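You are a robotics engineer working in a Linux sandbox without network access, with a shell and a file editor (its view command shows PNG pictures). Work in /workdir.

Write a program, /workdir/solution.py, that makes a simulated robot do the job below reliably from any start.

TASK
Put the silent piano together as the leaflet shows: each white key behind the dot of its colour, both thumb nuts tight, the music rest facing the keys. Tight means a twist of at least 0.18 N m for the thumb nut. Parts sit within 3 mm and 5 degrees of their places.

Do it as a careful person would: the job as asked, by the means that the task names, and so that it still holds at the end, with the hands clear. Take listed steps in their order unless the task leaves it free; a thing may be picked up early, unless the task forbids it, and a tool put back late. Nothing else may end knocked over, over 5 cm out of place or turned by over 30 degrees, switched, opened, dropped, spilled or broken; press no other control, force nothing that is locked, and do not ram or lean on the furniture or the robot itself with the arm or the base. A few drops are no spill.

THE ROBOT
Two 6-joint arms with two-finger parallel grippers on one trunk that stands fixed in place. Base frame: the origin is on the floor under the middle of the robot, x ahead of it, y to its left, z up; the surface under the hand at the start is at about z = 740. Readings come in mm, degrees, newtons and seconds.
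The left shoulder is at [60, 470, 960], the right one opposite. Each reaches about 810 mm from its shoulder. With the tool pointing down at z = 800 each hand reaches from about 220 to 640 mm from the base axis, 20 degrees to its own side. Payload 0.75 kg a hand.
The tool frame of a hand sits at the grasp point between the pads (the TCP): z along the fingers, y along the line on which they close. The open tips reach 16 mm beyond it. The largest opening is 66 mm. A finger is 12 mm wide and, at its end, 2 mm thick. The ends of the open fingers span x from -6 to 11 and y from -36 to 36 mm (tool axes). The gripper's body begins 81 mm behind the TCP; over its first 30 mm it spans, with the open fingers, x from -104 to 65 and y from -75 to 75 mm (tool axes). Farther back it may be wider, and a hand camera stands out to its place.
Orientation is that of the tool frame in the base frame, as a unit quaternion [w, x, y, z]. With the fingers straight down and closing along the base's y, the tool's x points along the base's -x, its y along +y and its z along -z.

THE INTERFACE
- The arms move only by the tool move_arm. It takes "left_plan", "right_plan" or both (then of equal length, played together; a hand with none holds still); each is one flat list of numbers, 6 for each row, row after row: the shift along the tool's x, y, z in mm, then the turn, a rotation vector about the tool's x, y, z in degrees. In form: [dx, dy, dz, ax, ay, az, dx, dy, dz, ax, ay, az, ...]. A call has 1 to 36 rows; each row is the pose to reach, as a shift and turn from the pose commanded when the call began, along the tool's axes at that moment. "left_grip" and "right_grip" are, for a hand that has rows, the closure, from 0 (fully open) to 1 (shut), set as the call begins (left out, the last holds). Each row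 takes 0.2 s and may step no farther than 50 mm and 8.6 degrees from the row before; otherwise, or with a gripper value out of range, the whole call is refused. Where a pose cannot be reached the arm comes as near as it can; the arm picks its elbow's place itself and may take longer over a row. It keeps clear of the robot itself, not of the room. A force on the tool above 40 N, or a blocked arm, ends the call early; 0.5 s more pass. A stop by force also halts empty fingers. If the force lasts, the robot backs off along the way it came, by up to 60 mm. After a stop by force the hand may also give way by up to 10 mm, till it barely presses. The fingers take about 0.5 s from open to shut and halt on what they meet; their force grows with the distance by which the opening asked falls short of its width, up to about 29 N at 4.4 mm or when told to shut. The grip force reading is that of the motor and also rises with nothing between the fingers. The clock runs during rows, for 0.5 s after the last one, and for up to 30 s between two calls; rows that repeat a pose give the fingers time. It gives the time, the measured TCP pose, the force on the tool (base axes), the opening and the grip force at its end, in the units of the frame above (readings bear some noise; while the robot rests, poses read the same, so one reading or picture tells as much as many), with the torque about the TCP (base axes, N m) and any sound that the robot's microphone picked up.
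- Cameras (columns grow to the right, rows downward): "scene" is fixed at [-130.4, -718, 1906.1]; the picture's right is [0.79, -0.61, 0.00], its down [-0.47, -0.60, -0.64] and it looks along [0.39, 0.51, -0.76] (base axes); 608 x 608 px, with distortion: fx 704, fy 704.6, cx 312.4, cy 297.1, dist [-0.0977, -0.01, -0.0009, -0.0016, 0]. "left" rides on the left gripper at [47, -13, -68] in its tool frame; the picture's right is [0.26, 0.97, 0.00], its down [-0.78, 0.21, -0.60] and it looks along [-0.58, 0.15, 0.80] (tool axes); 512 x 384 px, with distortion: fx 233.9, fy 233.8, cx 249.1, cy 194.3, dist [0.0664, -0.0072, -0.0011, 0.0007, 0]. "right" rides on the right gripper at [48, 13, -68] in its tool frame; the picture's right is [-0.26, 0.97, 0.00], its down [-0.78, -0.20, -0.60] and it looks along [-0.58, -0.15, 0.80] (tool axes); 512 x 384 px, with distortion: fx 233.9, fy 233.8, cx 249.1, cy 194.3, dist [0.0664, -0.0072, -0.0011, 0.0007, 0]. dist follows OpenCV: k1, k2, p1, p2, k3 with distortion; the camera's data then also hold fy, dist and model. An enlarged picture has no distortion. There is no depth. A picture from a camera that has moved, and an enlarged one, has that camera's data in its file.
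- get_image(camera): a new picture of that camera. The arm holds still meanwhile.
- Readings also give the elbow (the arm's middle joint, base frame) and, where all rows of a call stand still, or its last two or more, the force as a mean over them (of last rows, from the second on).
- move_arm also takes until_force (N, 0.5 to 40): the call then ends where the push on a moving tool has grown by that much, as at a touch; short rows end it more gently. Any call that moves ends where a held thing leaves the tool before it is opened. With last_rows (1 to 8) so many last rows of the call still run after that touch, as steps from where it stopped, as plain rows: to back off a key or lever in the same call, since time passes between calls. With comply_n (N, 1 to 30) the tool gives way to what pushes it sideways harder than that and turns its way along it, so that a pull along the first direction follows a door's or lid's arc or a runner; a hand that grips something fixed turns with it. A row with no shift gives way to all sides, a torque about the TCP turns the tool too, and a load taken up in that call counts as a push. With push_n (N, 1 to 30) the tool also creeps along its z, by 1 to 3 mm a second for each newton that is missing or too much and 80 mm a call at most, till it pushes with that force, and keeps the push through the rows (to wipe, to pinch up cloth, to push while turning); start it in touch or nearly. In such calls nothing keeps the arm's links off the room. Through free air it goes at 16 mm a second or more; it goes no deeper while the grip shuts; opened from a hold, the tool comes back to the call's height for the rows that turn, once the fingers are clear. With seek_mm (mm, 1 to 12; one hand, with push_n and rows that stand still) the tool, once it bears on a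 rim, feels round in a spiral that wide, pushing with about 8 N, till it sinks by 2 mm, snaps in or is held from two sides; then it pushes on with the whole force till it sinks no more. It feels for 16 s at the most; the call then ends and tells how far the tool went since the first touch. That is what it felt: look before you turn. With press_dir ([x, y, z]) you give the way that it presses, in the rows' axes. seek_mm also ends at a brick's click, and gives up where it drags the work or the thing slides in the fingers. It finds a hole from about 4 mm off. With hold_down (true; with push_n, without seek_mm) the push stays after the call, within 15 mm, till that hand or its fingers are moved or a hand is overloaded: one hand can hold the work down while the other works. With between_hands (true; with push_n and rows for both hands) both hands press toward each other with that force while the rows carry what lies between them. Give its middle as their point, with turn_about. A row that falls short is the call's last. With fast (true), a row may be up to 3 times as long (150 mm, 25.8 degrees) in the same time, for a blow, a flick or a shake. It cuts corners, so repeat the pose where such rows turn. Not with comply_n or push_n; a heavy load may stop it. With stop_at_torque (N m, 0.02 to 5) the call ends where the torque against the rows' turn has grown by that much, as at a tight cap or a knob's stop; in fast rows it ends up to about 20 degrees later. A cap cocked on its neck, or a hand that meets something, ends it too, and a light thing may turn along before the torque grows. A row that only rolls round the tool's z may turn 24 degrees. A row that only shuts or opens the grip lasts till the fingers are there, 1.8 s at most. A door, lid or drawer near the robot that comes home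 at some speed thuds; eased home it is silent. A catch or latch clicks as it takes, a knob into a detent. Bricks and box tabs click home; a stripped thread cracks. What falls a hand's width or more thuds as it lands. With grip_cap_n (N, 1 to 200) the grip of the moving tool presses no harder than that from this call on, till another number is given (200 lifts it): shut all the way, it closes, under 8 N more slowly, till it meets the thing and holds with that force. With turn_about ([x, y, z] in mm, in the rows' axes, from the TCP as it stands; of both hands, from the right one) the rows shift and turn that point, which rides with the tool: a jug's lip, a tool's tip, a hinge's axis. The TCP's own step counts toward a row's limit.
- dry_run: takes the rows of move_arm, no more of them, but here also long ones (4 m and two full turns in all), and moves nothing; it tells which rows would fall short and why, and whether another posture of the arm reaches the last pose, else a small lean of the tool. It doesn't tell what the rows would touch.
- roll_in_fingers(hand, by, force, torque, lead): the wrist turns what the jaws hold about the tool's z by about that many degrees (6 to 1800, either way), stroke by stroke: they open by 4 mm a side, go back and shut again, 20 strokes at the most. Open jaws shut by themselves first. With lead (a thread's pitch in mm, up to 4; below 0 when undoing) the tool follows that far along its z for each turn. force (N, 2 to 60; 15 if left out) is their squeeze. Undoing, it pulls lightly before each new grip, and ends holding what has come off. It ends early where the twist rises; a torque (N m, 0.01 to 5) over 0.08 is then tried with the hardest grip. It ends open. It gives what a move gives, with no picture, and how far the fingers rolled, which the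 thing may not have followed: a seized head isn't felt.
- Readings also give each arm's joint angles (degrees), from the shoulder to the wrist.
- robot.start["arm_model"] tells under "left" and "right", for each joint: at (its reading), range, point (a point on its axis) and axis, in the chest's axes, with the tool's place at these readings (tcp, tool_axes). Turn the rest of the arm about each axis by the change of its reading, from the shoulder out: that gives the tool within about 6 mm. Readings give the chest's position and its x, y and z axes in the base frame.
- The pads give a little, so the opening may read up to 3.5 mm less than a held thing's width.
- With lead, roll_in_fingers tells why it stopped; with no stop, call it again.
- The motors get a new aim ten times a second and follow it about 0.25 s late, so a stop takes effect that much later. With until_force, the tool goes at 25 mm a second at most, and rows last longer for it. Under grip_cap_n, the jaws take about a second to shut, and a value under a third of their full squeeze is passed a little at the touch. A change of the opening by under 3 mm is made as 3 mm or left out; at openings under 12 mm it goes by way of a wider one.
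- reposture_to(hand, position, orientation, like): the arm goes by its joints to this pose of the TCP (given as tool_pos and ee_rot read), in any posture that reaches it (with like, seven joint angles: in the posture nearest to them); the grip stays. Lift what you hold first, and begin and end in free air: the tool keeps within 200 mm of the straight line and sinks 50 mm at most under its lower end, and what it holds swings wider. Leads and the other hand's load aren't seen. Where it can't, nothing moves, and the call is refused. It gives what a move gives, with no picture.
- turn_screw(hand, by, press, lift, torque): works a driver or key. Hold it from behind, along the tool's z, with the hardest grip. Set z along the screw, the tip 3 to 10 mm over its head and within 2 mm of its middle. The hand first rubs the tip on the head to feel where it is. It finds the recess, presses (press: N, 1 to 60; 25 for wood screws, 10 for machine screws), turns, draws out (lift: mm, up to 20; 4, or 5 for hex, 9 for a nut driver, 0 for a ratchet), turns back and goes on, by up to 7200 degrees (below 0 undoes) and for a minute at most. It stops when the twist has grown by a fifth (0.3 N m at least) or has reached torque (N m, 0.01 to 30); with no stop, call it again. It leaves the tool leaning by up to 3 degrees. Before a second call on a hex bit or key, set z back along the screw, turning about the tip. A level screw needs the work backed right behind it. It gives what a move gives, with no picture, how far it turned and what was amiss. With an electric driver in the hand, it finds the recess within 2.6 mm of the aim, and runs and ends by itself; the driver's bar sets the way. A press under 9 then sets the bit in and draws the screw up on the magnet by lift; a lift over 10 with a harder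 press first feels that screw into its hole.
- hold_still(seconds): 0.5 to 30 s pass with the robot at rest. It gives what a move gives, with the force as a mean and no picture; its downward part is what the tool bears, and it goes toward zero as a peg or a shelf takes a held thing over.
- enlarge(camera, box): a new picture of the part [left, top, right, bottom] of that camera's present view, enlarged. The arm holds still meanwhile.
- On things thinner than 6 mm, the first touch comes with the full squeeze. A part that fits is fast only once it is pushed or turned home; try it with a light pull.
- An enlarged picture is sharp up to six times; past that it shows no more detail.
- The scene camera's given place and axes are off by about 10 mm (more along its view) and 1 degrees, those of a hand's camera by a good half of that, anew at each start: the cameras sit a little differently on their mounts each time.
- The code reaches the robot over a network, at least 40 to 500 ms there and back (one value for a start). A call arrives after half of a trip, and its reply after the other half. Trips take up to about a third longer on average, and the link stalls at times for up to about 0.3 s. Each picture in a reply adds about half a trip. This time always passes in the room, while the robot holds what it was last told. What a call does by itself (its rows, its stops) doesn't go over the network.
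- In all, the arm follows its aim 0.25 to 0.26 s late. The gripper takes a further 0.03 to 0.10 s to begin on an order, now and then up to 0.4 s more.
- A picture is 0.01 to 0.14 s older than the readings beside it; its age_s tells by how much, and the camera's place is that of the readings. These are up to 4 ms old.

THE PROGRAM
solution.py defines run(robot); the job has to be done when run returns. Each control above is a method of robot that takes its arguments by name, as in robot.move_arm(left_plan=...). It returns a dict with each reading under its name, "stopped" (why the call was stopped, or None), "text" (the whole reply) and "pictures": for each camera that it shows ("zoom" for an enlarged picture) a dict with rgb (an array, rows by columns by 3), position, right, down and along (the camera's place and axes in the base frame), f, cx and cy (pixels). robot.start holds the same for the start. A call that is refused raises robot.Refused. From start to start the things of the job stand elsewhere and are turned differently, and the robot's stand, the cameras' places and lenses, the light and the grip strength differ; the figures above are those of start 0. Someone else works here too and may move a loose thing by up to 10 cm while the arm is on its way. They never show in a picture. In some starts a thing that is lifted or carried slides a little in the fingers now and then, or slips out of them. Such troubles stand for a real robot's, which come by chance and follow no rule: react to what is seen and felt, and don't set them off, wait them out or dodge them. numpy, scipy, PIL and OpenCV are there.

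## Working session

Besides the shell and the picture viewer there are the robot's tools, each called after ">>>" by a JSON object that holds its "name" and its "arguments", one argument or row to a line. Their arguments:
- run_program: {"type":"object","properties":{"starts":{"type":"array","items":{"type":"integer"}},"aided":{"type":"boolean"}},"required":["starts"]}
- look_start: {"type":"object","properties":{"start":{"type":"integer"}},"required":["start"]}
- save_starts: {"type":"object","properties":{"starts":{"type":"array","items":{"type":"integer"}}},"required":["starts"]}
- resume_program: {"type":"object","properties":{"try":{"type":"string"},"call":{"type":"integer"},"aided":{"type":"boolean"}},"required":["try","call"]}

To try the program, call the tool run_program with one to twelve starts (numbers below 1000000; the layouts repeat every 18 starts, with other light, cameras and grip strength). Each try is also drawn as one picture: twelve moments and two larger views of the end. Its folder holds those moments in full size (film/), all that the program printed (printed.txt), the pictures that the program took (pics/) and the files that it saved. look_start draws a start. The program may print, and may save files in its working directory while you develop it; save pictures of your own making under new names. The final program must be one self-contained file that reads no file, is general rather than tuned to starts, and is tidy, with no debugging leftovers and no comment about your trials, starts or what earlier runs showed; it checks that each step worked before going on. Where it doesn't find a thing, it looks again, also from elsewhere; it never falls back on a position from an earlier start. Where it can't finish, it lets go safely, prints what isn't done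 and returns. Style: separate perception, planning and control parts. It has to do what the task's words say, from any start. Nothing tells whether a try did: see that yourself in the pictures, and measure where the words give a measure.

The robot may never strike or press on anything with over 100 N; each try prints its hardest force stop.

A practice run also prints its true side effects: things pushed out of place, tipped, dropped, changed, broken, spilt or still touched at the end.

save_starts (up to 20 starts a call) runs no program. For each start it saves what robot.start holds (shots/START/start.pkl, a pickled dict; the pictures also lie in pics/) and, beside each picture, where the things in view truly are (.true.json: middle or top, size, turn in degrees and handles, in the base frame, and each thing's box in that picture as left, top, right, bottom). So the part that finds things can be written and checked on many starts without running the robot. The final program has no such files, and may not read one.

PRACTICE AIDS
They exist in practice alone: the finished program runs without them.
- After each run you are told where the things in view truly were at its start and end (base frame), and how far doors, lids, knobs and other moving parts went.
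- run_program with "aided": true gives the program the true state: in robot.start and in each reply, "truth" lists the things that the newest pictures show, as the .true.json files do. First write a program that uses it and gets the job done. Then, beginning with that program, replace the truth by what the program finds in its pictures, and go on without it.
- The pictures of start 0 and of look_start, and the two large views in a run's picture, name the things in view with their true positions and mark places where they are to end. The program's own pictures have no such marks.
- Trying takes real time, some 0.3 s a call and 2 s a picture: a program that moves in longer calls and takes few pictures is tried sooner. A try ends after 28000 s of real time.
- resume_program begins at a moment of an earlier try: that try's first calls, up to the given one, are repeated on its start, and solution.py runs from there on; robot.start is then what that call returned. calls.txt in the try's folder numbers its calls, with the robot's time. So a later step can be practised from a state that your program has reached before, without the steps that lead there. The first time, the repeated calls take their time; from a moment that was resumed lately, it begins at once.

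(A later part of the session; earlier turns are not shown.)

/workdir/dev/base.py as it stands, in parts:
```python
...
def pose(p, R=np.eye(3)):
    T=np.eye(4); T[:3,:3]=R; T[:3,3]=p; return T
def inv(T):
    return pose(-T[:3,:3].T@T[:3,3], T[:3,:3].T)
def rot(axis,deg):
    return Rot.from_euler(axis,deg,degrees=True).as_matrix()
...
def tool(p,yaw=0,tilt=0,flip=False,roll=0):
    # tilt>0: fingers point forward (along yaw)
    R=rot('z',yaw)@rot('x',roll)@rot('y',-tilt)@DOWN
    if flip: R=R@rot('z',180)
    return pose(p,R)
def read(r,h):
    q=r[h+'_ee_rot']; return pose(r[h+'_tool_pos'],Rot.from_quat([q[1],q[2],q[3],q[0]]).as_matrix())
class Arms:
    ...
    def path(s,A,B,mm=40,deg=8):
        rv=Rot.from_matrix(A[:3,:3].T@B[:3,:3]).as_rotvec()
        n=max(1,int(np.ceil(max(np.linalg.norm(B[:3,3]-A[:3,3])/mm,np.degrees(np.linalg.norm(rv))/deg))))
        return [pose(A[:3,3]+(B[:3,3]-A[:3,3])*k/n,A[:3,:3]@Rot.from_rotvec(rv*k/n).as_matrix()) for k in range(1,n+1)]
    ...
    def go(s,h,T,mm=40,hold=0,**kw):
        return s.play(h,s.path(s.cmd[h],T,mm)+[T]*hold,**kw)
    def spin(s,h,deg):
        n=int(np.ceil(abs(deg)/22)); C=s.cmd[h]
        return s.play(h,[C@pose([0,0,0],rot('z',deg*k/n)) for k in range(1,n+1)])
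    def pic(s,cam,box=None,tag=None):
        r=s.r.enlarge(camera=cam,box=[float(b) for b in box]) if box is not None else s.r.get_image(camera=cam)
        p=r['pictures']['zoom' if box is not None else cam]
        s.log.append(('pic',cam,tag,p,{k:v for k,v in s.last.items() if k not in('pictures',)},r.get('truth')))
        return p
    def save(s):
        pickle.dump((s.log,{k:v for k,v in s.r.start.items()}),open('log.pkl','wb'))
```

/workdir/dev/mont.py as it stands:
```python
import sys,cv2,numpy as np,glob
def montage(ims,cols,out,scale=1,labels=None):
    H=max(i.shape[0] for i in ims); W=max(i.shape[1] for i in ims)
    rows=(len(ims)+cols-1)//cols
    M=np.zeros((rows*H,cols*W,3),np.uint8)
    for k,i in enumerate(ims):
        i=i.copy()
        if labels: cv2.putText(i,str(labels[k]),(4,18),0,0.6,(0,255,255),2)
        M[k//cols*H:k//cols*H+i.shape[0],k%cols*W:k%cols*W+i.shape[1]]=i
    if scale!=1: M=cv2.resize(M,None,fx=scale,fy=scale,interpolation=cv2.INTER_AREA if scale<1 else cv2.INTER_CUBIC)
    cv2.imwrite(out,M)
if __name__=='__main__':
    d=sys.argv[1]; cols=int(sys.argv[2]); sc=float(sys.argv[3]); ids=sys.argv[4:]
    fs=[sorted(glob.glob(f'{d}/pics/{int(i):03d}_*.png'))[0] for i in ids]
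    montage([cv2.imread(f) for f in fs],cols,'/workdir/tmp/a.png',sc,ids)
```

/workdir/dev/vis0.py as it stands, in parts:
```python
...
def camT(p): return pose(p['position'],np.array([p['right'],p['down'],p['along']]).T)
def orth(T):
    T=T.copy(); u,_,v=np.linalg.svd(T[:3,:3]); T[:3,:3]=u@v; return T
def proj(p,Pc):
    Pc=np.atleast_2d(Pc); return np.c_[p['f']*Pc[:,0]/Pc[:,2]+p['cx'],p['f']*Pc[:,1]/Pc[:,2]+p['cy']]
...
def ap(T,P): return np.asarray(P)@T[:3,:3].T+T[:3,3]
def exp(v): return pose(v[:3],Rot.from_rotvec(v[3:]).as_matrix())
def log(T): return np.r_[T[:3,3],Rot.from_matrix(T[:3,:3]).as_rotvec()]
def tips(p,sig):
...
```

>>> {"name": "run_program", "arguments": {
  "starts": [3]
}}

```text
start 3: the program crashed; ended at 74 s after 79 calls; force stops 0; side effects: none; picture: runs/005_start3/film.png
truly, at the start (base frame, mm): key bed middle [365.0, -41.0, 772.0], turned -86.0 degrees; red dot key middle [433.0, 327.0, 747.0], turned -88.0 degrees; black key middle [379.0, -326.0, 753.0], turned -89.0 degrees; orange dot key middle [408.0, 136.0, 747.0], turned -90.0 degrees; black key middle [445.0, -373.0, 753.0], turned -89.0 degrees; yellow dot key middle [430.0, 236.0, 747.0], turned -91.0 degrees; green dot key middle [435.0, -276.0, 747.0], turned -88.0 degrees; black key middle [422.0, -405.0, 753.0], turned -88.0 degrees; teal dot key middle [541.0, 385.0, 747.0], turned -97.0 degrees; black key middle [455.0, -446.0, 753.0], turned -91.0 degrees; blue dot key middle [427.0, -222.0, 747.0], turned -91.0 degrees; black key middle [567.0, -491.0, 753.0], turned -94.0 degrees; purple dot key middle [417.0, 281.0, 747.0], turned -90.0 degrees; pink dot key middle [426.0, 179.0, 747.0], turned -90.0 degrees; key rail middle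 [241.0, 233.0, 752.0], turned -94.0 degrees; music rest middle [258.0, -447.0, 782.0], turned -75.0 degrees
truly, at the end (base frame, mm): key bed middle [365.0, -41.0, 772.0], turned -86.0 degrees; red dot key middle [433.0, 327.0, 747.0], turned -88.0 degrees; black key middle [379.0, -326.0, 753.0], turned -89.0 degrees; orange dot key middle [408.0, 136.0, 747.0], turned -90.0 degrees; black key middle [445.0, -373.0, 753.0], turned -89.0 degrees; yellow dot key middle [430.0, 236.0, 747.0], turned -91.0 degrees; green dot key middle [435.0, -276.0, 747.0], turned -88.0 degrees; black key middle [422.0, -405.0, 753.0], turned -88.0 degrees; teal dot key middle [541.0, 385.0, 747.0], turned -97.0 degrees; black key middle [455.0, -446.0, 753.0], turned -91.0 degrees; blue dot key middle [427.0, -222.0, 747.0], turned -91.0 degrees; black key middle [567.0, -491.0, 753.0], turned -94.0 degrees; purple dot key middle [417.0, 281.0, 747.0], turned -90.0 degrees; pink dot key middle [426.0, 179.0, 747.0], turned -90.0 degrees; key rail middle [241.0, 233.0, 752.0], turned -94.0 degrees; music rest middle [258.0, -447.0, 782.0], turned -75.0 degrees
Traceback (most recent call last):
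  File "solution.py", line 78, in run
    a.pic('left',FULL,'grip'); aim(a,'left',[350,-60,1010],170,'grip')
                               ~~~^^^^^^^^^^^^^^^^^^^^^^^^^^^^^^^^^^^^
  File "solution.py", line 56, in aim
    return a.pic(h,[u-w,v-.75*w,u+w,v+.75*w],tag)
           ~~~~~^^^^^^^^^^^^^^^^^^^^^^^^^^^^^^^^^
  File "solution.py", line 43, in pic
    r=s.r.enlarge(camera=cam,box=[float(b) for b in box]) if box is not None else s.r.get_image(camera=cam)
      ~~~~~~~~~~~^^^^^^^^^^^^^^^^^^^^^^^^^^^^^^^^^^^^^^^^
Refused: -557.7299473886408 is not a number from 0 to 512
```

```bash
cd /workdir; d=$(ls -d runs/* | tail -1); cat > dev/show.py <<'EOF'
import sys,pickle; sys.path.insert(0,'/workdir/dev')
from mont import montage
log_,start=pickle.load(open(sys.argv[1]+'/log.pkl','rb')); pics=[l for l in log_ if l[0]=='pic']
if len(sys.argv)==2:
    print([(i,l[2]) for i,l in enumerate(pics)])
else:
    ids=[int(i) for i in sys.argv[4:]]
    montage([pics[i][3]['rgb'][...,::-1] for i in ids],int(sys.argv[2]),'/workdir/tmp/a.png',float(sys.argv[3]),ids)
EOF
python3 dev/show.py $d
```

```text
Traceback (most recent call last):
  File "/workdir/dev/show.py", line 3, in <module>
    log_,start=pickle.load(open(sys.argv[1]+'/log.pkl','rb')); pics=[l for l in log_ if l[0]=='pic']
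                           ~~~~^^^^^^^^^^^^^^^^^^^^^^^^^^^^^
FileNotFoundError: [Errno 2] No such file or directory: 'runs/005_start3/log.pkl'
```

```bash
cd /workdir; cat >> dev/base.py <<'EOF'
FULL=[0,0,512,384]
def aim(a,h,P,half,tag):
    p=[l for l in a.log if l[0]=='pic' and l[1]==h][-1][3]
    d=np.array(P)-p['position']; z=d@p['along']
    u=249+238*(d@p['right'])/z; v=194+238*(d@p['down'])/z; w=min(255,max(43,238*half/z))
    u=np.clip(u,w,512-w); v=np.clip(v,.75*w,384-.75*w)
    return a.pic(h,[u-w,v-.75*w,u+w,v+.75*w],tag)
def run(robot):
    a=Arms(robot); t0=time.time()
    try: main(a)
    finally: a.save(); print('real',time.time()-t0)
EOF
cat > dev/e3.py <<'EOF'
def main(a):
    a.go('left',tool([330,400,1000])); a.spin('left',170)
    a.go('right',tool([330,-200,1000])); a.spin('right',-170)
    a.go('left',tool([350,330,1000],-90,90,True),hold=2); a.go('right',tool([350,-60,900],0,0,True),hold=2)
    a.pic('left',FULL,'grip')
    a.go('left',tool([350,330,1000],-90,115,True),hold=2)
    a.pic('left',FULL,'grip'); aim(a,'left',[350,-60,1000],190,'grip')
    a.go('right',tool([350,-60,900],-90,0,True),hold=2); aim(a,'left',[350,-60,1000],190,'grip')
    a.go('left',tool([330,450,1020],0,0,True))
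    C=np.array([385,-75,850.]); T=lambda d,yaw=4,tilt=25,roll=0:tool(C+d,yaw,tilt,True,roll)
    a.go('right',T([0,0,60]))
    seq=[[0,0,0],[0,0,-20],[0,0,0],[0,20,0],[0,0,0],[0,-20,0],[0,0,0],[20,0,0],[0,0,0],[-20,0,0],[0,0,0],[1,0,0],[2,0,0],[2,1,0],[2,2,0],[2,2,-5],[2,2,-10]]
    for d in seq:
        a.go('right',T(d),hold=3); a.pic('right',[110,0,410,225],('h',tuple(d)))
    for yaw,tilt,roll in [(10,25,0),(4,25,0),(-2,25,0),(4,25,0),(4,31,0),(4,25,0),(4,19,0),(4,25,0),(4,25,6),(4,25,0),(4,25,-6),(4,25,0)]:
        a.go('right',T([0,0,0],yaw,tilt,roll),hold=3); a.pic('right',[110,0,410,225],('h',(yaw,tilt,roll)))
    for k in range(4):
        a.last=a.r.hold_still(seconds=2**k); a.pic('right',[110,0,410,225],('still',k))
EOF
cat dev/base.py dev/e3.py > solution.py; ls runs/005_start3/pics | grep png | tr '\n' ' '
```

```text
000_left.png 000_right.png 000_scene.png 008_zoom.png 009_zoom.png 012_zoom.png 013_zoom.png 015_zoom.png 016_zoom.png 018_zoom.png 019_zoom.png 022_zoom.png 023_zoom.png 028_zoom.png 029_zoom.png 033_zoom.png 034_zoom.png 035_zoom.png 040_zoom.png 041_zoom.png 042_zoom.png 047_zoom.png 048_zoom.png 049_zoom.png 054_zoom.png 055_zoom.png 056_zoom.png 063_zoom.png 064_zoom.png 065_zoom.png 069_zoom.png 070_zoom.png 071_zoom.png 076_zoom.png 077_zoom.png 079_zoom.png 084_zoom.png 085_zoom.png 086_zoom.png 090_zoom.png 
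```

>>> {"name": "run_program", "arguments": {
  "starts": [3]
}}

```text
start 3: the program ran to its end; ended at 89 s after 80 calls; force stops 0; side effects: none; picture: runs/006_start3/film.png
truly, at the start (base frame, mm): key bed middle [365.0, -41.0, 772.0], turned -86.0 degrees; red dot key middle [433.0, 327.0, 747.0], turned -88.0 degrees; black key middle [379.0, -326.0, 753.0], turned -89.0 degrees; orange dot key middle [408.0, 136.0, 747.0], turned -90.0 degrees; black key middle [445.0, -373.0, 753.0], turned -89.0 degrees; yellow dot key middle [430.0, 236.0, 747.0], turned -91.0 degrees; green dot key middle [435.0, -276.0, 747.0], turned -88.0 degrees; black key middle [422.0, -405.0, 753.0], turned -88.0 degrees; teal dot key middle [541.0, 385.0, 747.0], turned -97.0 degrees; black key middle [455.0, -446.0, 753.0], turned -91.0 degrees; blue dot key middle [427.0, -222.0, 747.0], turned -91.0 degrees; black key middle [567.0, -491.0, 753.0], turned -94.0 degrees; purple dot key middle [417.0, 281.0, 747.0], turned -90.0 degrees; pink dot key middle [426.0, 179.0, 747.0], turned -90.0 degrees; key rail middle [241.0, 233.0, 752.0], turned -94.0 degrees; music rest middle [258.0, -447.0, 782.0], turned -75.0 degrees
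truly, at the end (base frame, mm): key bed middle [365.0, -41.0, 772.0], turned -86.0 degrees; red dot key middle [433.0, 327.0, 747.0], turned -88.0 degrees; black key middle [379.0, -326.0, 753.0], turned -89.0 degrees; orange dot key middle [408.0, 136.0, 747.0], turned -90.0 degrees; black key middle [445.0, -373.0, 753.0], turned -89.0 degrees; yellow dot key middle [430.0, 236.0, 747.0], turned -91.0 degrees; green dot key middle [435.0, -276.0, 747.0], turned -88.0 degrees; black key middle [422.0, -405.0, 753.0], turned -88.0 degrees; teal dot key middle [541.0, 385.0, 747.0], turned -97.0 degrees; black key middle [455.0, -446.0, 753.0], turned -91.0 degrees; blue dot key middle [427.0, -222.0, 747.0], turned -91.0 degrees; black key middle [567.0, -491.0, 753.0], turned -94.0 degrees; purple dot key middle [417.0, 281.0, 747.0], turned -90.0 degrees; pink dot key middle [426.0, 179.0, 747.0], turned -90.0 degrees; key rail middle [241.0, 233.0, 752.0], turned -94.0 degrees; music rest middle [258.0, -447.0, 782.0], turned -75.0 degrees
real 188.30928754806519
```

```bash
cd /workdir; python3 dev/mont.py runs/005_start3 4 0.9 29 34 35 41 42 48 55 56 64 65 70 71 77 85 18 22; cp tmp/a.png tmp/b.png; python3 dev/show.py runs/006_start3 3 1.2 1 2 3 4 5 30
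```

```text
(no output)
```

View /workdir/tmp/b.png

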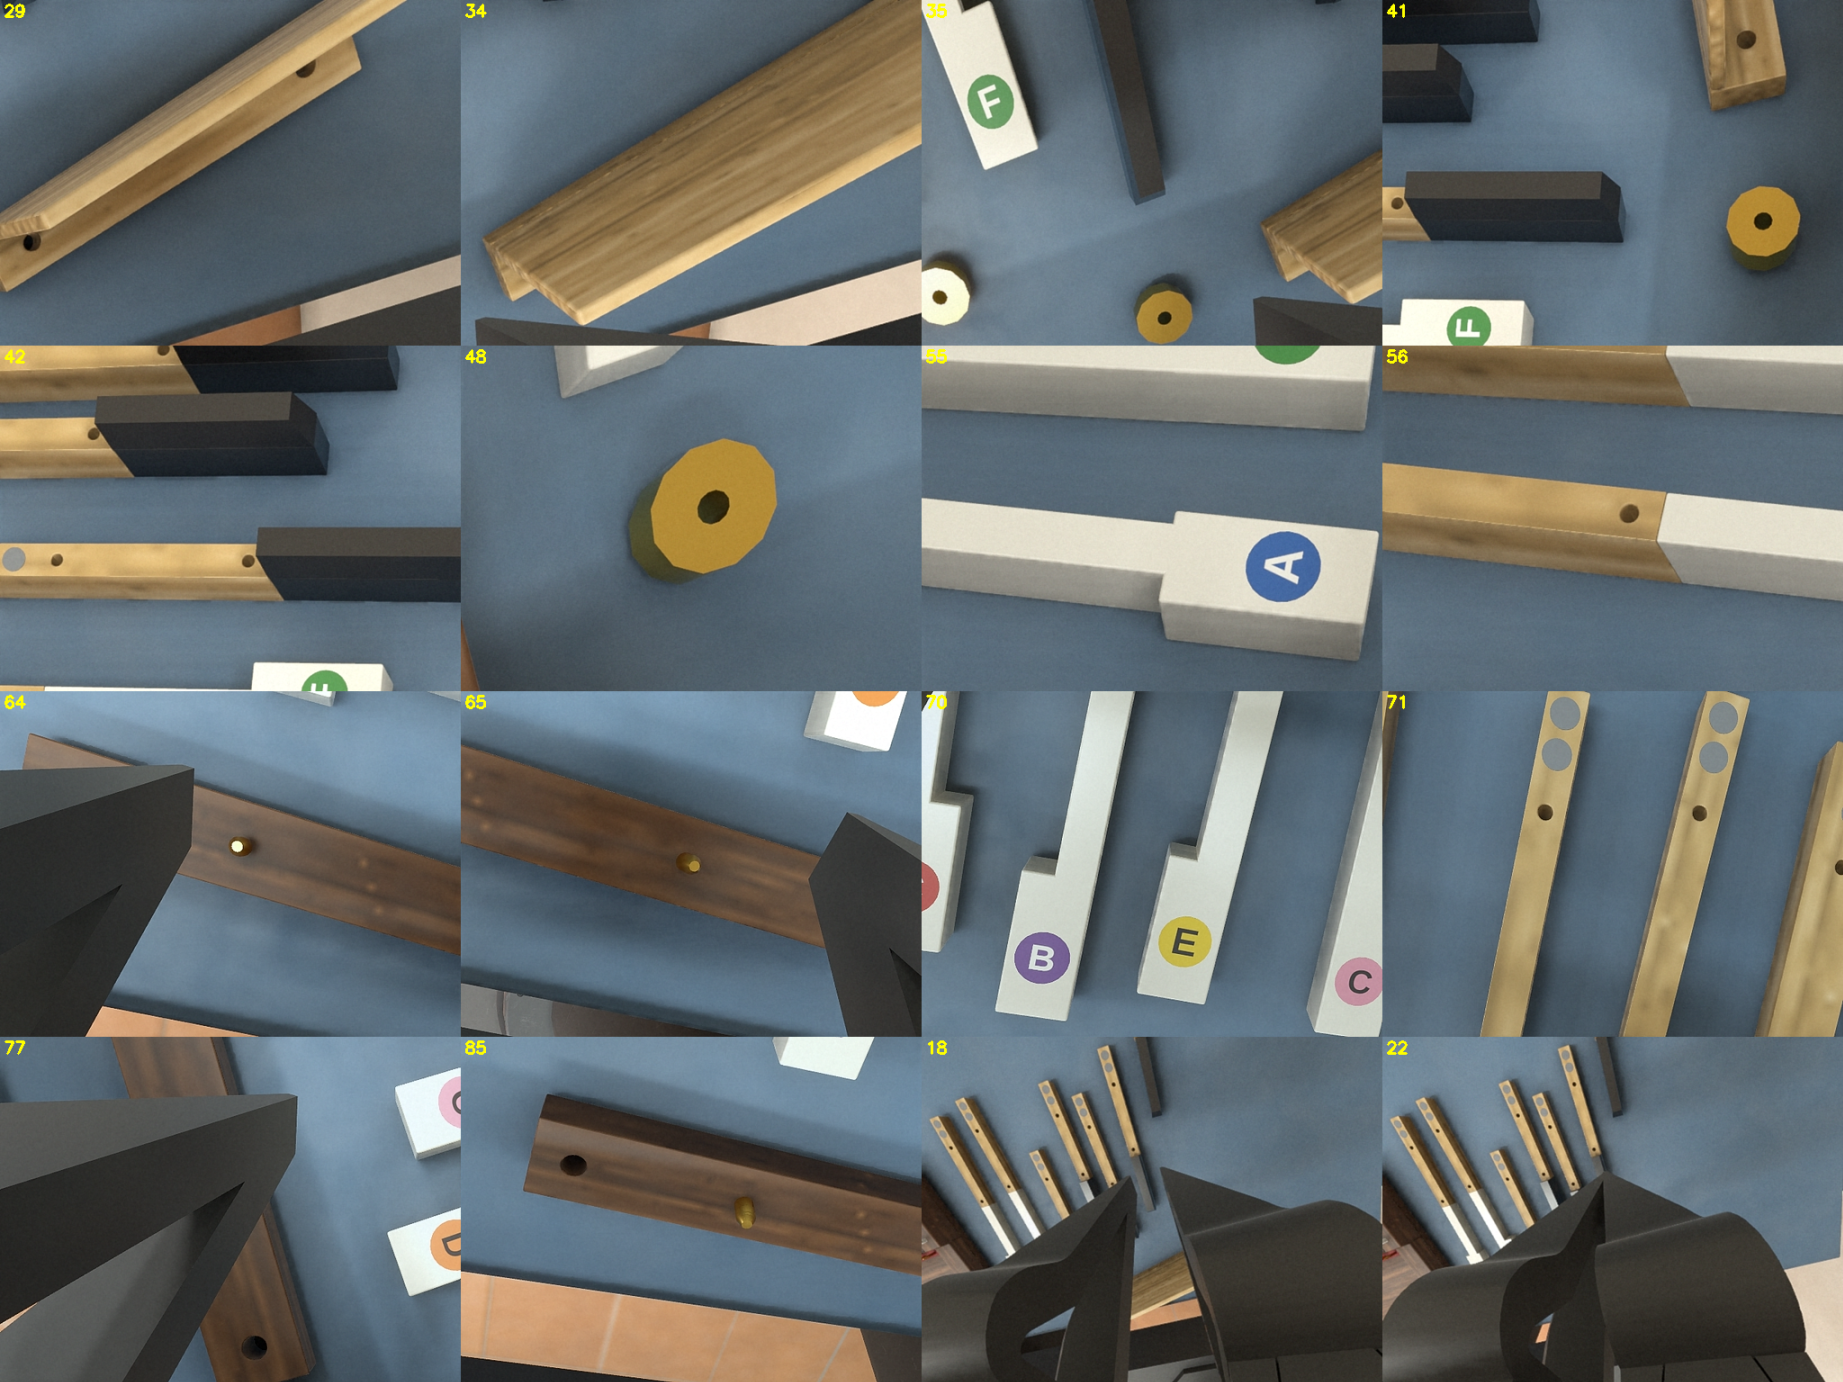

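View /workdir/tmp/a.png

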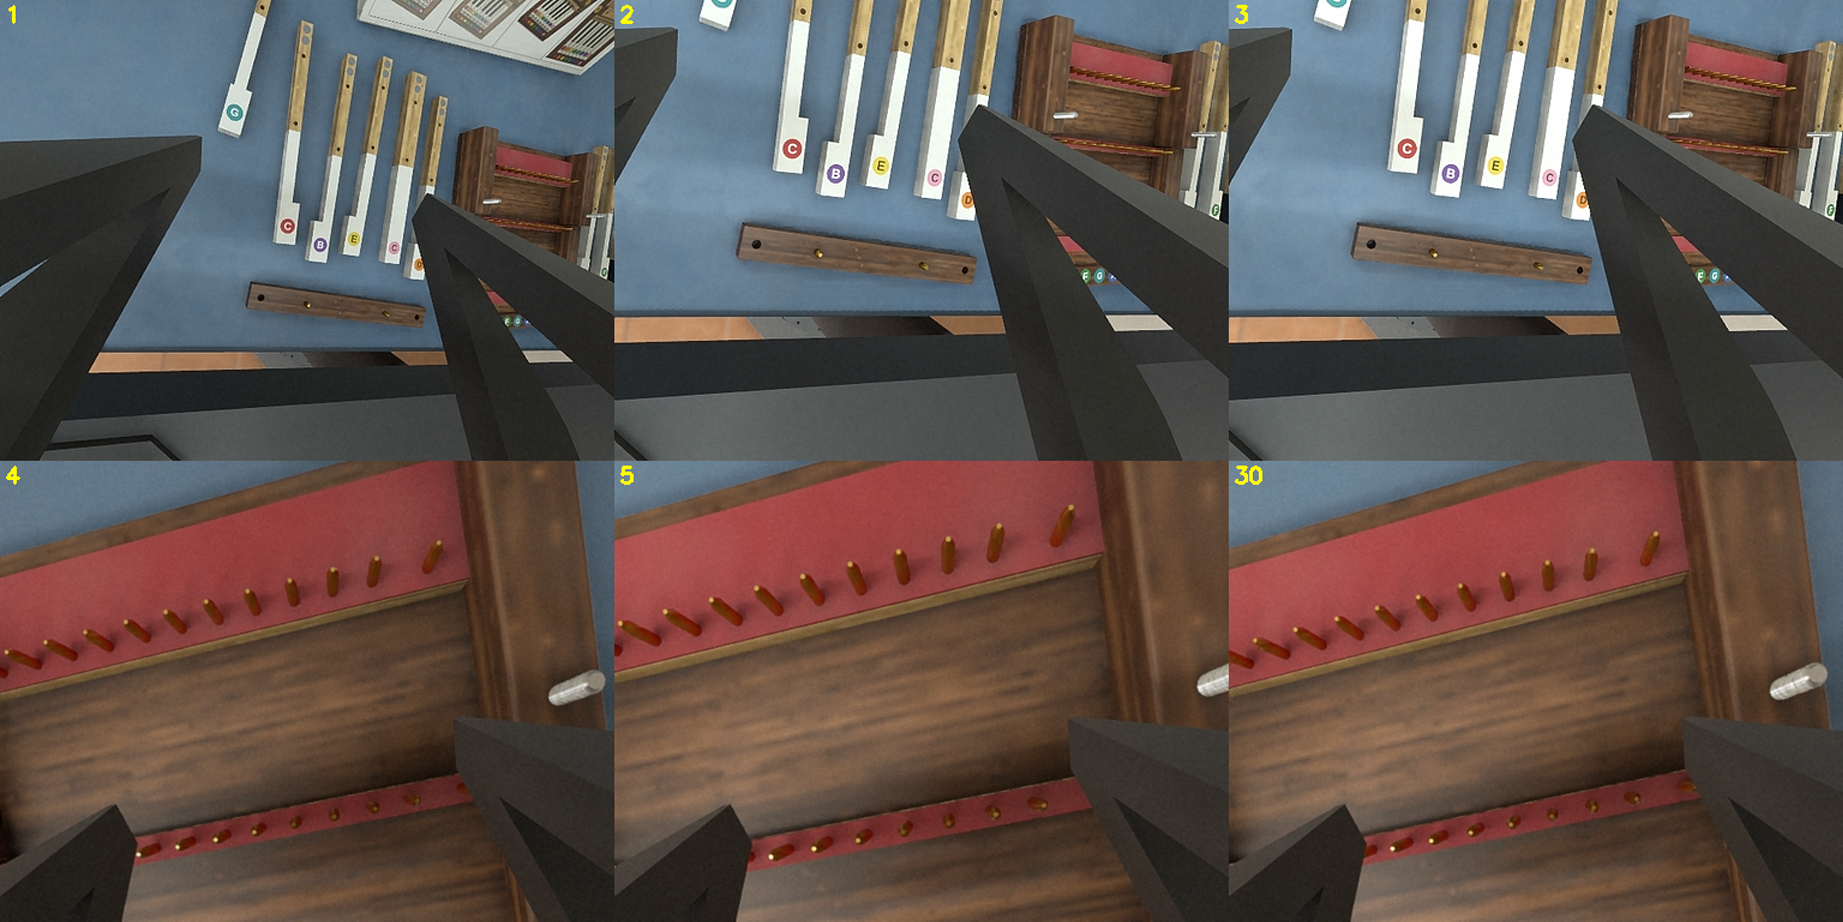

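```bash
cd /workdir; cat > tmp/t3.py <<'EOF'
import sys; sys.path.insert(0,'/workdir/dev')
from vis0 import *
from scipy.optimize import least_squares
np.set_printoptions(precision=2,suppress=True,linewidth=200,floatmode='fixed')
log_,start=pickle.load(open('runs/006_start3/log.pkl','rb'))
for l in [l for l in log_ if l[0]=='move' and l[1]=='left']:
    print(l[3]['left_tool_pos'],l[3]['left_joint angles'],[t for t in l[3]['text'].split('\n') if not t.startswith(('left_','right_','clock','chest'))])
B=pose([365,-41,740],rot('z',-86))
PX=np.r_[-30.8-13.99*np.arange(4,-1,-1),-23.5+94/7*(np.arange(7)+.5),82.25]
M=np.r_[np.c_[PX,np.full(13,20.),np.full(13,38.)],np.c_[PX,np.full(13,94),np.full(13,38)]]
E=None; cmd=None; out=[]
for l in log_:
    if l[0]=='move' and l[1]=='right': cmd=l[2]
    if l[0]!='pic' or l[1]!='right': continue
    p=l[3]; C=orth(camT(p)); t=tips(p,1.0)
    if E is None:
        s=np.array([[25,439/1.2,(543-461)/1.2],[24,376/1.2,(558-461)/1.2],[15,8/1.2,(651-461)/1.2],[4,139/1.2,(855-461)/1.2],[10,375/1.2,(807-461)/1.2]])
        r=least_squares(lambda x:np.r_[(proj(p,ap(exp(x)@inv(C)@B,M[s[:,0].astype(int)]))-s[:,1:]).ravel(),x[:3]/100,x[3:]],np.zeros(6)); E=exp(r.x); print(r.fun)
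    for thr in (12,6,2,1):
        uv=proj(p,ap(E@inv(C)@B,M)); D=np.linalg.norm(uv[:,None]-t[None],axis=2); ok=D.min(1)<thr; j=D.argmin(1)
        r=least_squares(lambda x:(proj(p,ap(exp(x)@E@inv(C)@B,M[ok]))-t[j[ok]]).ravel(),np.zeros(6),loss='soft_l1',f_scale=.3,x_scale='jac'); E=exp(r.x)@E
    Ct=C@inv(E); R=read(l[4],'right')
    D=Ct@inv(C); Tt=D@R
    rv=lambda A,B_:np.degrees(Rot.from_matrix(A[:3,:3]@B_[:3,:3].T).as_rotvec())
    print('%-14s'%str(l[2][1]),ok.sum(),'%.2f'%np.std(r.fun),'read-cmd',R[:3,3]-cmd[:3,3],rv(R,cmd),'true-read',Tt[:3,3]-R[:3,3],rv(Tt,R), np.delete(l[4]['right_joint angles'],2).round(1).tolist())
EOF
python3 tmp/t3.py
```

```text
[330.9, 398.0, 998.0] [14.6, -13.4, 0.0, 116.4, 0.5, 77.1, 14.4] ["left joints allow a turn about the tool's z of: [190.0, -160.0]"]
[330.2, 399.1, 997.9] [14.4, -13.6, 0.0, 116.6, 0.4, 77.1, -155.4] ["left joints allow a turn about the tool's z of: [20.0, -330.0]"]
[333.6, 387.4, 998.9] [10.4, -20.6, 0.0, 124.2, 10.2, 64.3, -175.0] ['left hand out of reach, approached as far as the arm can: row 3 (row 3: joint 6 at its end (1 is at the shoulder); short by 2.0 mm and 4.0 degrees)', "left joints allow a turn about the tool's z of: [0.0, -350.0]"]
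[332.8, 387.7, 999.7] [15.9, -35.6, 0.0, 141.3, 2.2, 36.5, -164.9] ["left joints allow a turn about the tool's z of: [10.0, -340.0]"]
[329.2, 390.9, 1076.1] [19.7, 8.6, 0.0, 84.3, -5.8, 125.2, -117.5] ['left hand out of reach, approached as far as the arm can: row 11 (row 11: joint 5 at its end (1 is at the shoulder); short by 3.0 mm and 2.0 degrees)', "left joints allow a turn about the tool's z of: [50.0, -290.0]"]
[-0.49 -0.26  0.58  0.25 -0.30  0.57 -0.22 -1.07  0.41  0.47  0.09 -0.03 -0.00 -0.07 -0.03  0.03]
(0, 0, 0)      18 0.05 read-cmd [0.20 1.60 6.20] [ 0.15 -0.31  0.14] true-read [ 4.16  5.83 -0.03] [-1.77 -3.62  1.56] [58.4, 29.8, 91.1, -28.4, 47.2, -108.3]
(0, 0, -20)    16 0.05 read-cmd [1.30 1.20 6.20] [ 0.16 -0.54  0.14] true-read [ 3.76  6.27 -0.17] [-1.74 -3.50  1.75] [58.3, 31.8, 92.0, -29.8, 44.6, -106.4]
(0, 0, 0)      15 0.05 read-cmd [ -2.30  -4.00 -12.30] [-1.50  0.57  0.02] true-read [ 4.18  5.82 -0.23] [-1.77 -3.57  1.73] [58.3, 31.4, 92.0, -28.7, 46.6, -108.0]
(0, 20, 0)     18 0.05 read-cmd [ 0.60 -1.80  2.40] [-0.16 -0.32 -0.05] true-read [4.07 5.62 0.13] [-1.74 -3.67  1.45] [59.5, 32.7, 86.7, -27.9, 49.3, -108.2]
(0, 0, 0)      14 0.06 read-cmd [-0.50 -1.40 -8.70] [-1.36  0.47 -0.07] true-read [ 4.30  5.90 -0.25] [-1.81 -3.49  1.68] [58.3, 31.5, 91.1, -28.4, 47.1, -108.3]
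(0, -20, 0)    13 0.03 read-cmd [-0.20 -1.10 -7.60] [-1.13  0.47 -0.02] true-read [ 4.11  6.05 -0.39] [-1.83 -3.47  1.82] [57.0, 28.7, 95.9, -29.1, 44.7, -108.3]
(0, 0, 0)      16 0.04 read-cmd [ 0.40 -0.60  2.60] [-0.19 -0.33  0.07] true-read [ 4.32  5.67 -0.07] [-1.75 -3.52  1.61] [58.3, 29.9, 91.7, -28.6, 46.8, -108.2]
(20, 0, 0)     17 0.06 read-cmd [ 0.20 -1.50  2.70] [-0.19 -0.21  0.07] true-read [ 3.92  5.74 -0.36] [-1.94 -3.50  1.52] [56.2, 31.6, 88.6, -27.5, 47.3, -111.2]
(0, 0, 0)      14 0.05 read-cmd [ 0.00 -1.40 -8.10] [-0.97  0.34 -0.22] true-read [ 3.97  5.67 -0.29] [-1.77 -3.47  1.71] [58.3, 31.4, 91.2, -28.5, 46.9, -108.1]
(-20, 0, 0)    17 0.04 read-cmd [ 0.80 -1.00 -8.00] [-0.87  0.12 -0.08] true-read [ 4.46  6.09 -0.20] [-1.63 -3.62  1.77] [60.4, 29.8, 94.1, -29.6, 46.5, -105.0]
(0, 0, 0)      16 0.05 read-cmd [ 0.70 -1.40  2.70] [ 0.09 -0.43 -0.11] true-read [ 4.16  5.96 -0.01] [-1.77 -3.49  1.65] [58.2, 29.8, 91.9, -28.7, 46.5, -107.9]
(1, 0, 0)      16 0.05 read-cmd [-0.10 -1.20  2.80] [ 0.07 -0.43  0.00] true-read [4.12 5.95 0.03] [-1.77 -3.53  1.64] [58.2, 29.8, 91.9, -28.7, 46.5, -108.0]
(2, 0, 0)      17 0.04 read-cmd [-0.40 -1.70  2.60] [ 0.07 -0.43  0.00] true-read [ 3.92  5.84 -0.10] [-1.79 -3.55  1.61] [58.1, 29.8, 91.8, -28.7, 46.5, -108.1]
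(2, 1, 0)      16 0.06 read-cmd [ 0.10 -1.40  2.60] [ 0.18 -0.42  0.03] true-read [ 4.02  5.88 -0.09] [-1.78 -3.53  1.62] [58.1, 30.0, 91.5, -28.6, 46.5, -108.1]
(2, 2, 0)      17 0.05 read-cmd [ 0.40 -2.00  2.50] [ 0.18 -0.42  0.03] true-read [ 4.00  5.81 -0.08] [-1.78 -3.57  1.61] [58.1, 30.1, 91.4, -28.6, 46.6, -108.1]
(2, 2, -5)     16 0.04 read-cmd [ 0.60 -1.70  4.00] [ 0.09 -0.32 -0.11] true-read [ 4.01  5.89 -0.04] [-1.80 -3.55  1.63] [58.1, 30.6, 91.3, -28.7, 46.4, -108.0]
(2, 2, -10)    16 0.05 read-cmd [ 0.90 -0.90  4.20] [ 0.09 -0.43 -0.11] true-read [ 3.88  5.81 -0.06] [-1.79 -3.56  1.66] [58.1, 31.2, 91.3, -29.0, 45.8, -107.4]
(10, 25, 0)    17 0.10 read-cmd [-0.30 -1.50 -7.40] [-1.00  0.10 -0.23] true-read [ 3.87  5.76 -0.78] [-1.77 -3.25  1.78] [57.7, 30.1, 93.4, -27.7, 43.4, -114.2]
(4, 25, 0)     16 0.04 read-cmd [-0.60 -2.40 -0.60] [-0.24  0.03 -0.30] true-read [ 4.11  6.01 -0.12] [-1.81 -3.63  1.64] [58.2, 30.1, 92.1, -28.5, 46.5, -107.8]
(-2, 25, 0)    15 0.05 read-cmd [-0.20 -1.90  2.20] [ 0.11 -0.30 -0.09] true-read [4.65 5.88 0.50] [-1.82 -3.73  1.57] [58.8, 30.9, 90.0, -29.2, 49.8, -101.9]
(4, 25, 0)     15 0.04 read-cmd [-0.30 -0.30 -3.50] [-0.70 -0.09 -0.28] true-read [4.40 5.93 0.06] [-1.76 -3.49  1.65] [58.5, 30.9, 91.2, -28.9, 47.1, -107.4]
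(4, 31, 0)     17 0.03 read-cmd [ 0.40 -2.50 -7.50] [-1.19  0.22 -0.17] true-read [3.78 7.82 0.91] [-1.35 -3.59  1.96] [60.1, 30.6, 94.7, -38.6, 44.2, -98.4]
(4, 25, 0)     16 0.04 read-cmd [-1.10 -3.50 -6.20] [-0.56  0.13  0.10] true-read [ 4.08  5.79 -0.31] [-1.82 -3.57  1.70] [58.2, 30.6, 92.4, -28.7, 46.0, -107.9]
(4, 19, 0)     15 0.06 read-cmd [ 0.40 -1.60  3.10] [-0.13 -0.59 -0.31] true-read [ 4.37  4.26 -0.88] [-2.17 -3.52  1.40] [56.5, 30.9, 88.1, -20.3, 50.7, -115.8]
(4, 25, 0)     17 0.15 read-cmd [ 1.10 -2.10 -4.60] [-0.72  0.24 -0.28] true-read [ 4.20  5.74 -0.14] [-1.79 -3.45  1.68] [58.1, 30.9, 91.3, -28.3, 46.9, -108.3]
(4, 25, 6)     16 0.06 read-cmd [-0.20 -1.30 -7.40] [-0.87  0.37 -0.14] true-read [ 3.06  5.93 -1.60] [-1.87 -3.21  1.81] [56.9, 28.9, 95.6, -26.7, 39.3, -107.4]
(4, 25, 0)     17 0.05 read-cmd [-0.40 -1.90  2.00] [ 0.16 -0.20 -0.44] true-read [ 4.02  5.68 -0.01] [-1.79 -3.52  1.63] [58.2, 29.7, 92.1, -28.6, 46.5, -107.5]
(4, 25, -6)    17 0.04 read-cmd [ 0.70 -2.50  2.40] [ 0.15 -0.15 -0.35] true-read [5.05 5.79 0.99] [-1.72 -3.93  1.52] [59.4, 32.3, 87.5, -30.1, 53.9, -108.9]
(4, 25, 0)     15 0.05 read-cmd [-0.40 -1.30 -8.00] [-1.23  0.11 -0.05] true-read [ 4.24  5.75 -0.25] [-1.76 -3.54  1.71] [58.4, 31.4, 91.3, -28.8, 46.9, -107.9]
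0              15 0.05 read-cmd [-0.50 -1.40 -7.70] [-1.12  0.11 -0.02] true-read [ 4.22  5.81 -0.27] [-1.76 -3.58  1.70] [58.4, 31.3, 91.4, -28.8, 46.9, -107.9]
1              15 0.03 read-cmd [-0.40 -1.50 -7.10] [-1.12  0.11 -0.02] true-read [ 4.18  5.92 -0.17] [-1.77 -3.57  1.70] [58.4, 31.2, 91.4, -28.8, 46.9, -107.9]
2              15 0.05 read-cmd [-0.60 -1.60 -6.70] [-1.01  0.12  0.00] true-read [ 4.21  5.81 -0.04] [-1.77 -3.51  1.68] [58.4, 31.1, 91.5, -28.8, 46.8, -107.9]
3              15 0.05 read-cmd [-0.40 -1.60 -5.20] [-0.78  0.01  0.05] true-read [ 4.37  5.85 -0.11] [-1.75 -3.49  1.68] [58.4, 30.9, 91.6, -28.8, 46.8, -107.9]
```

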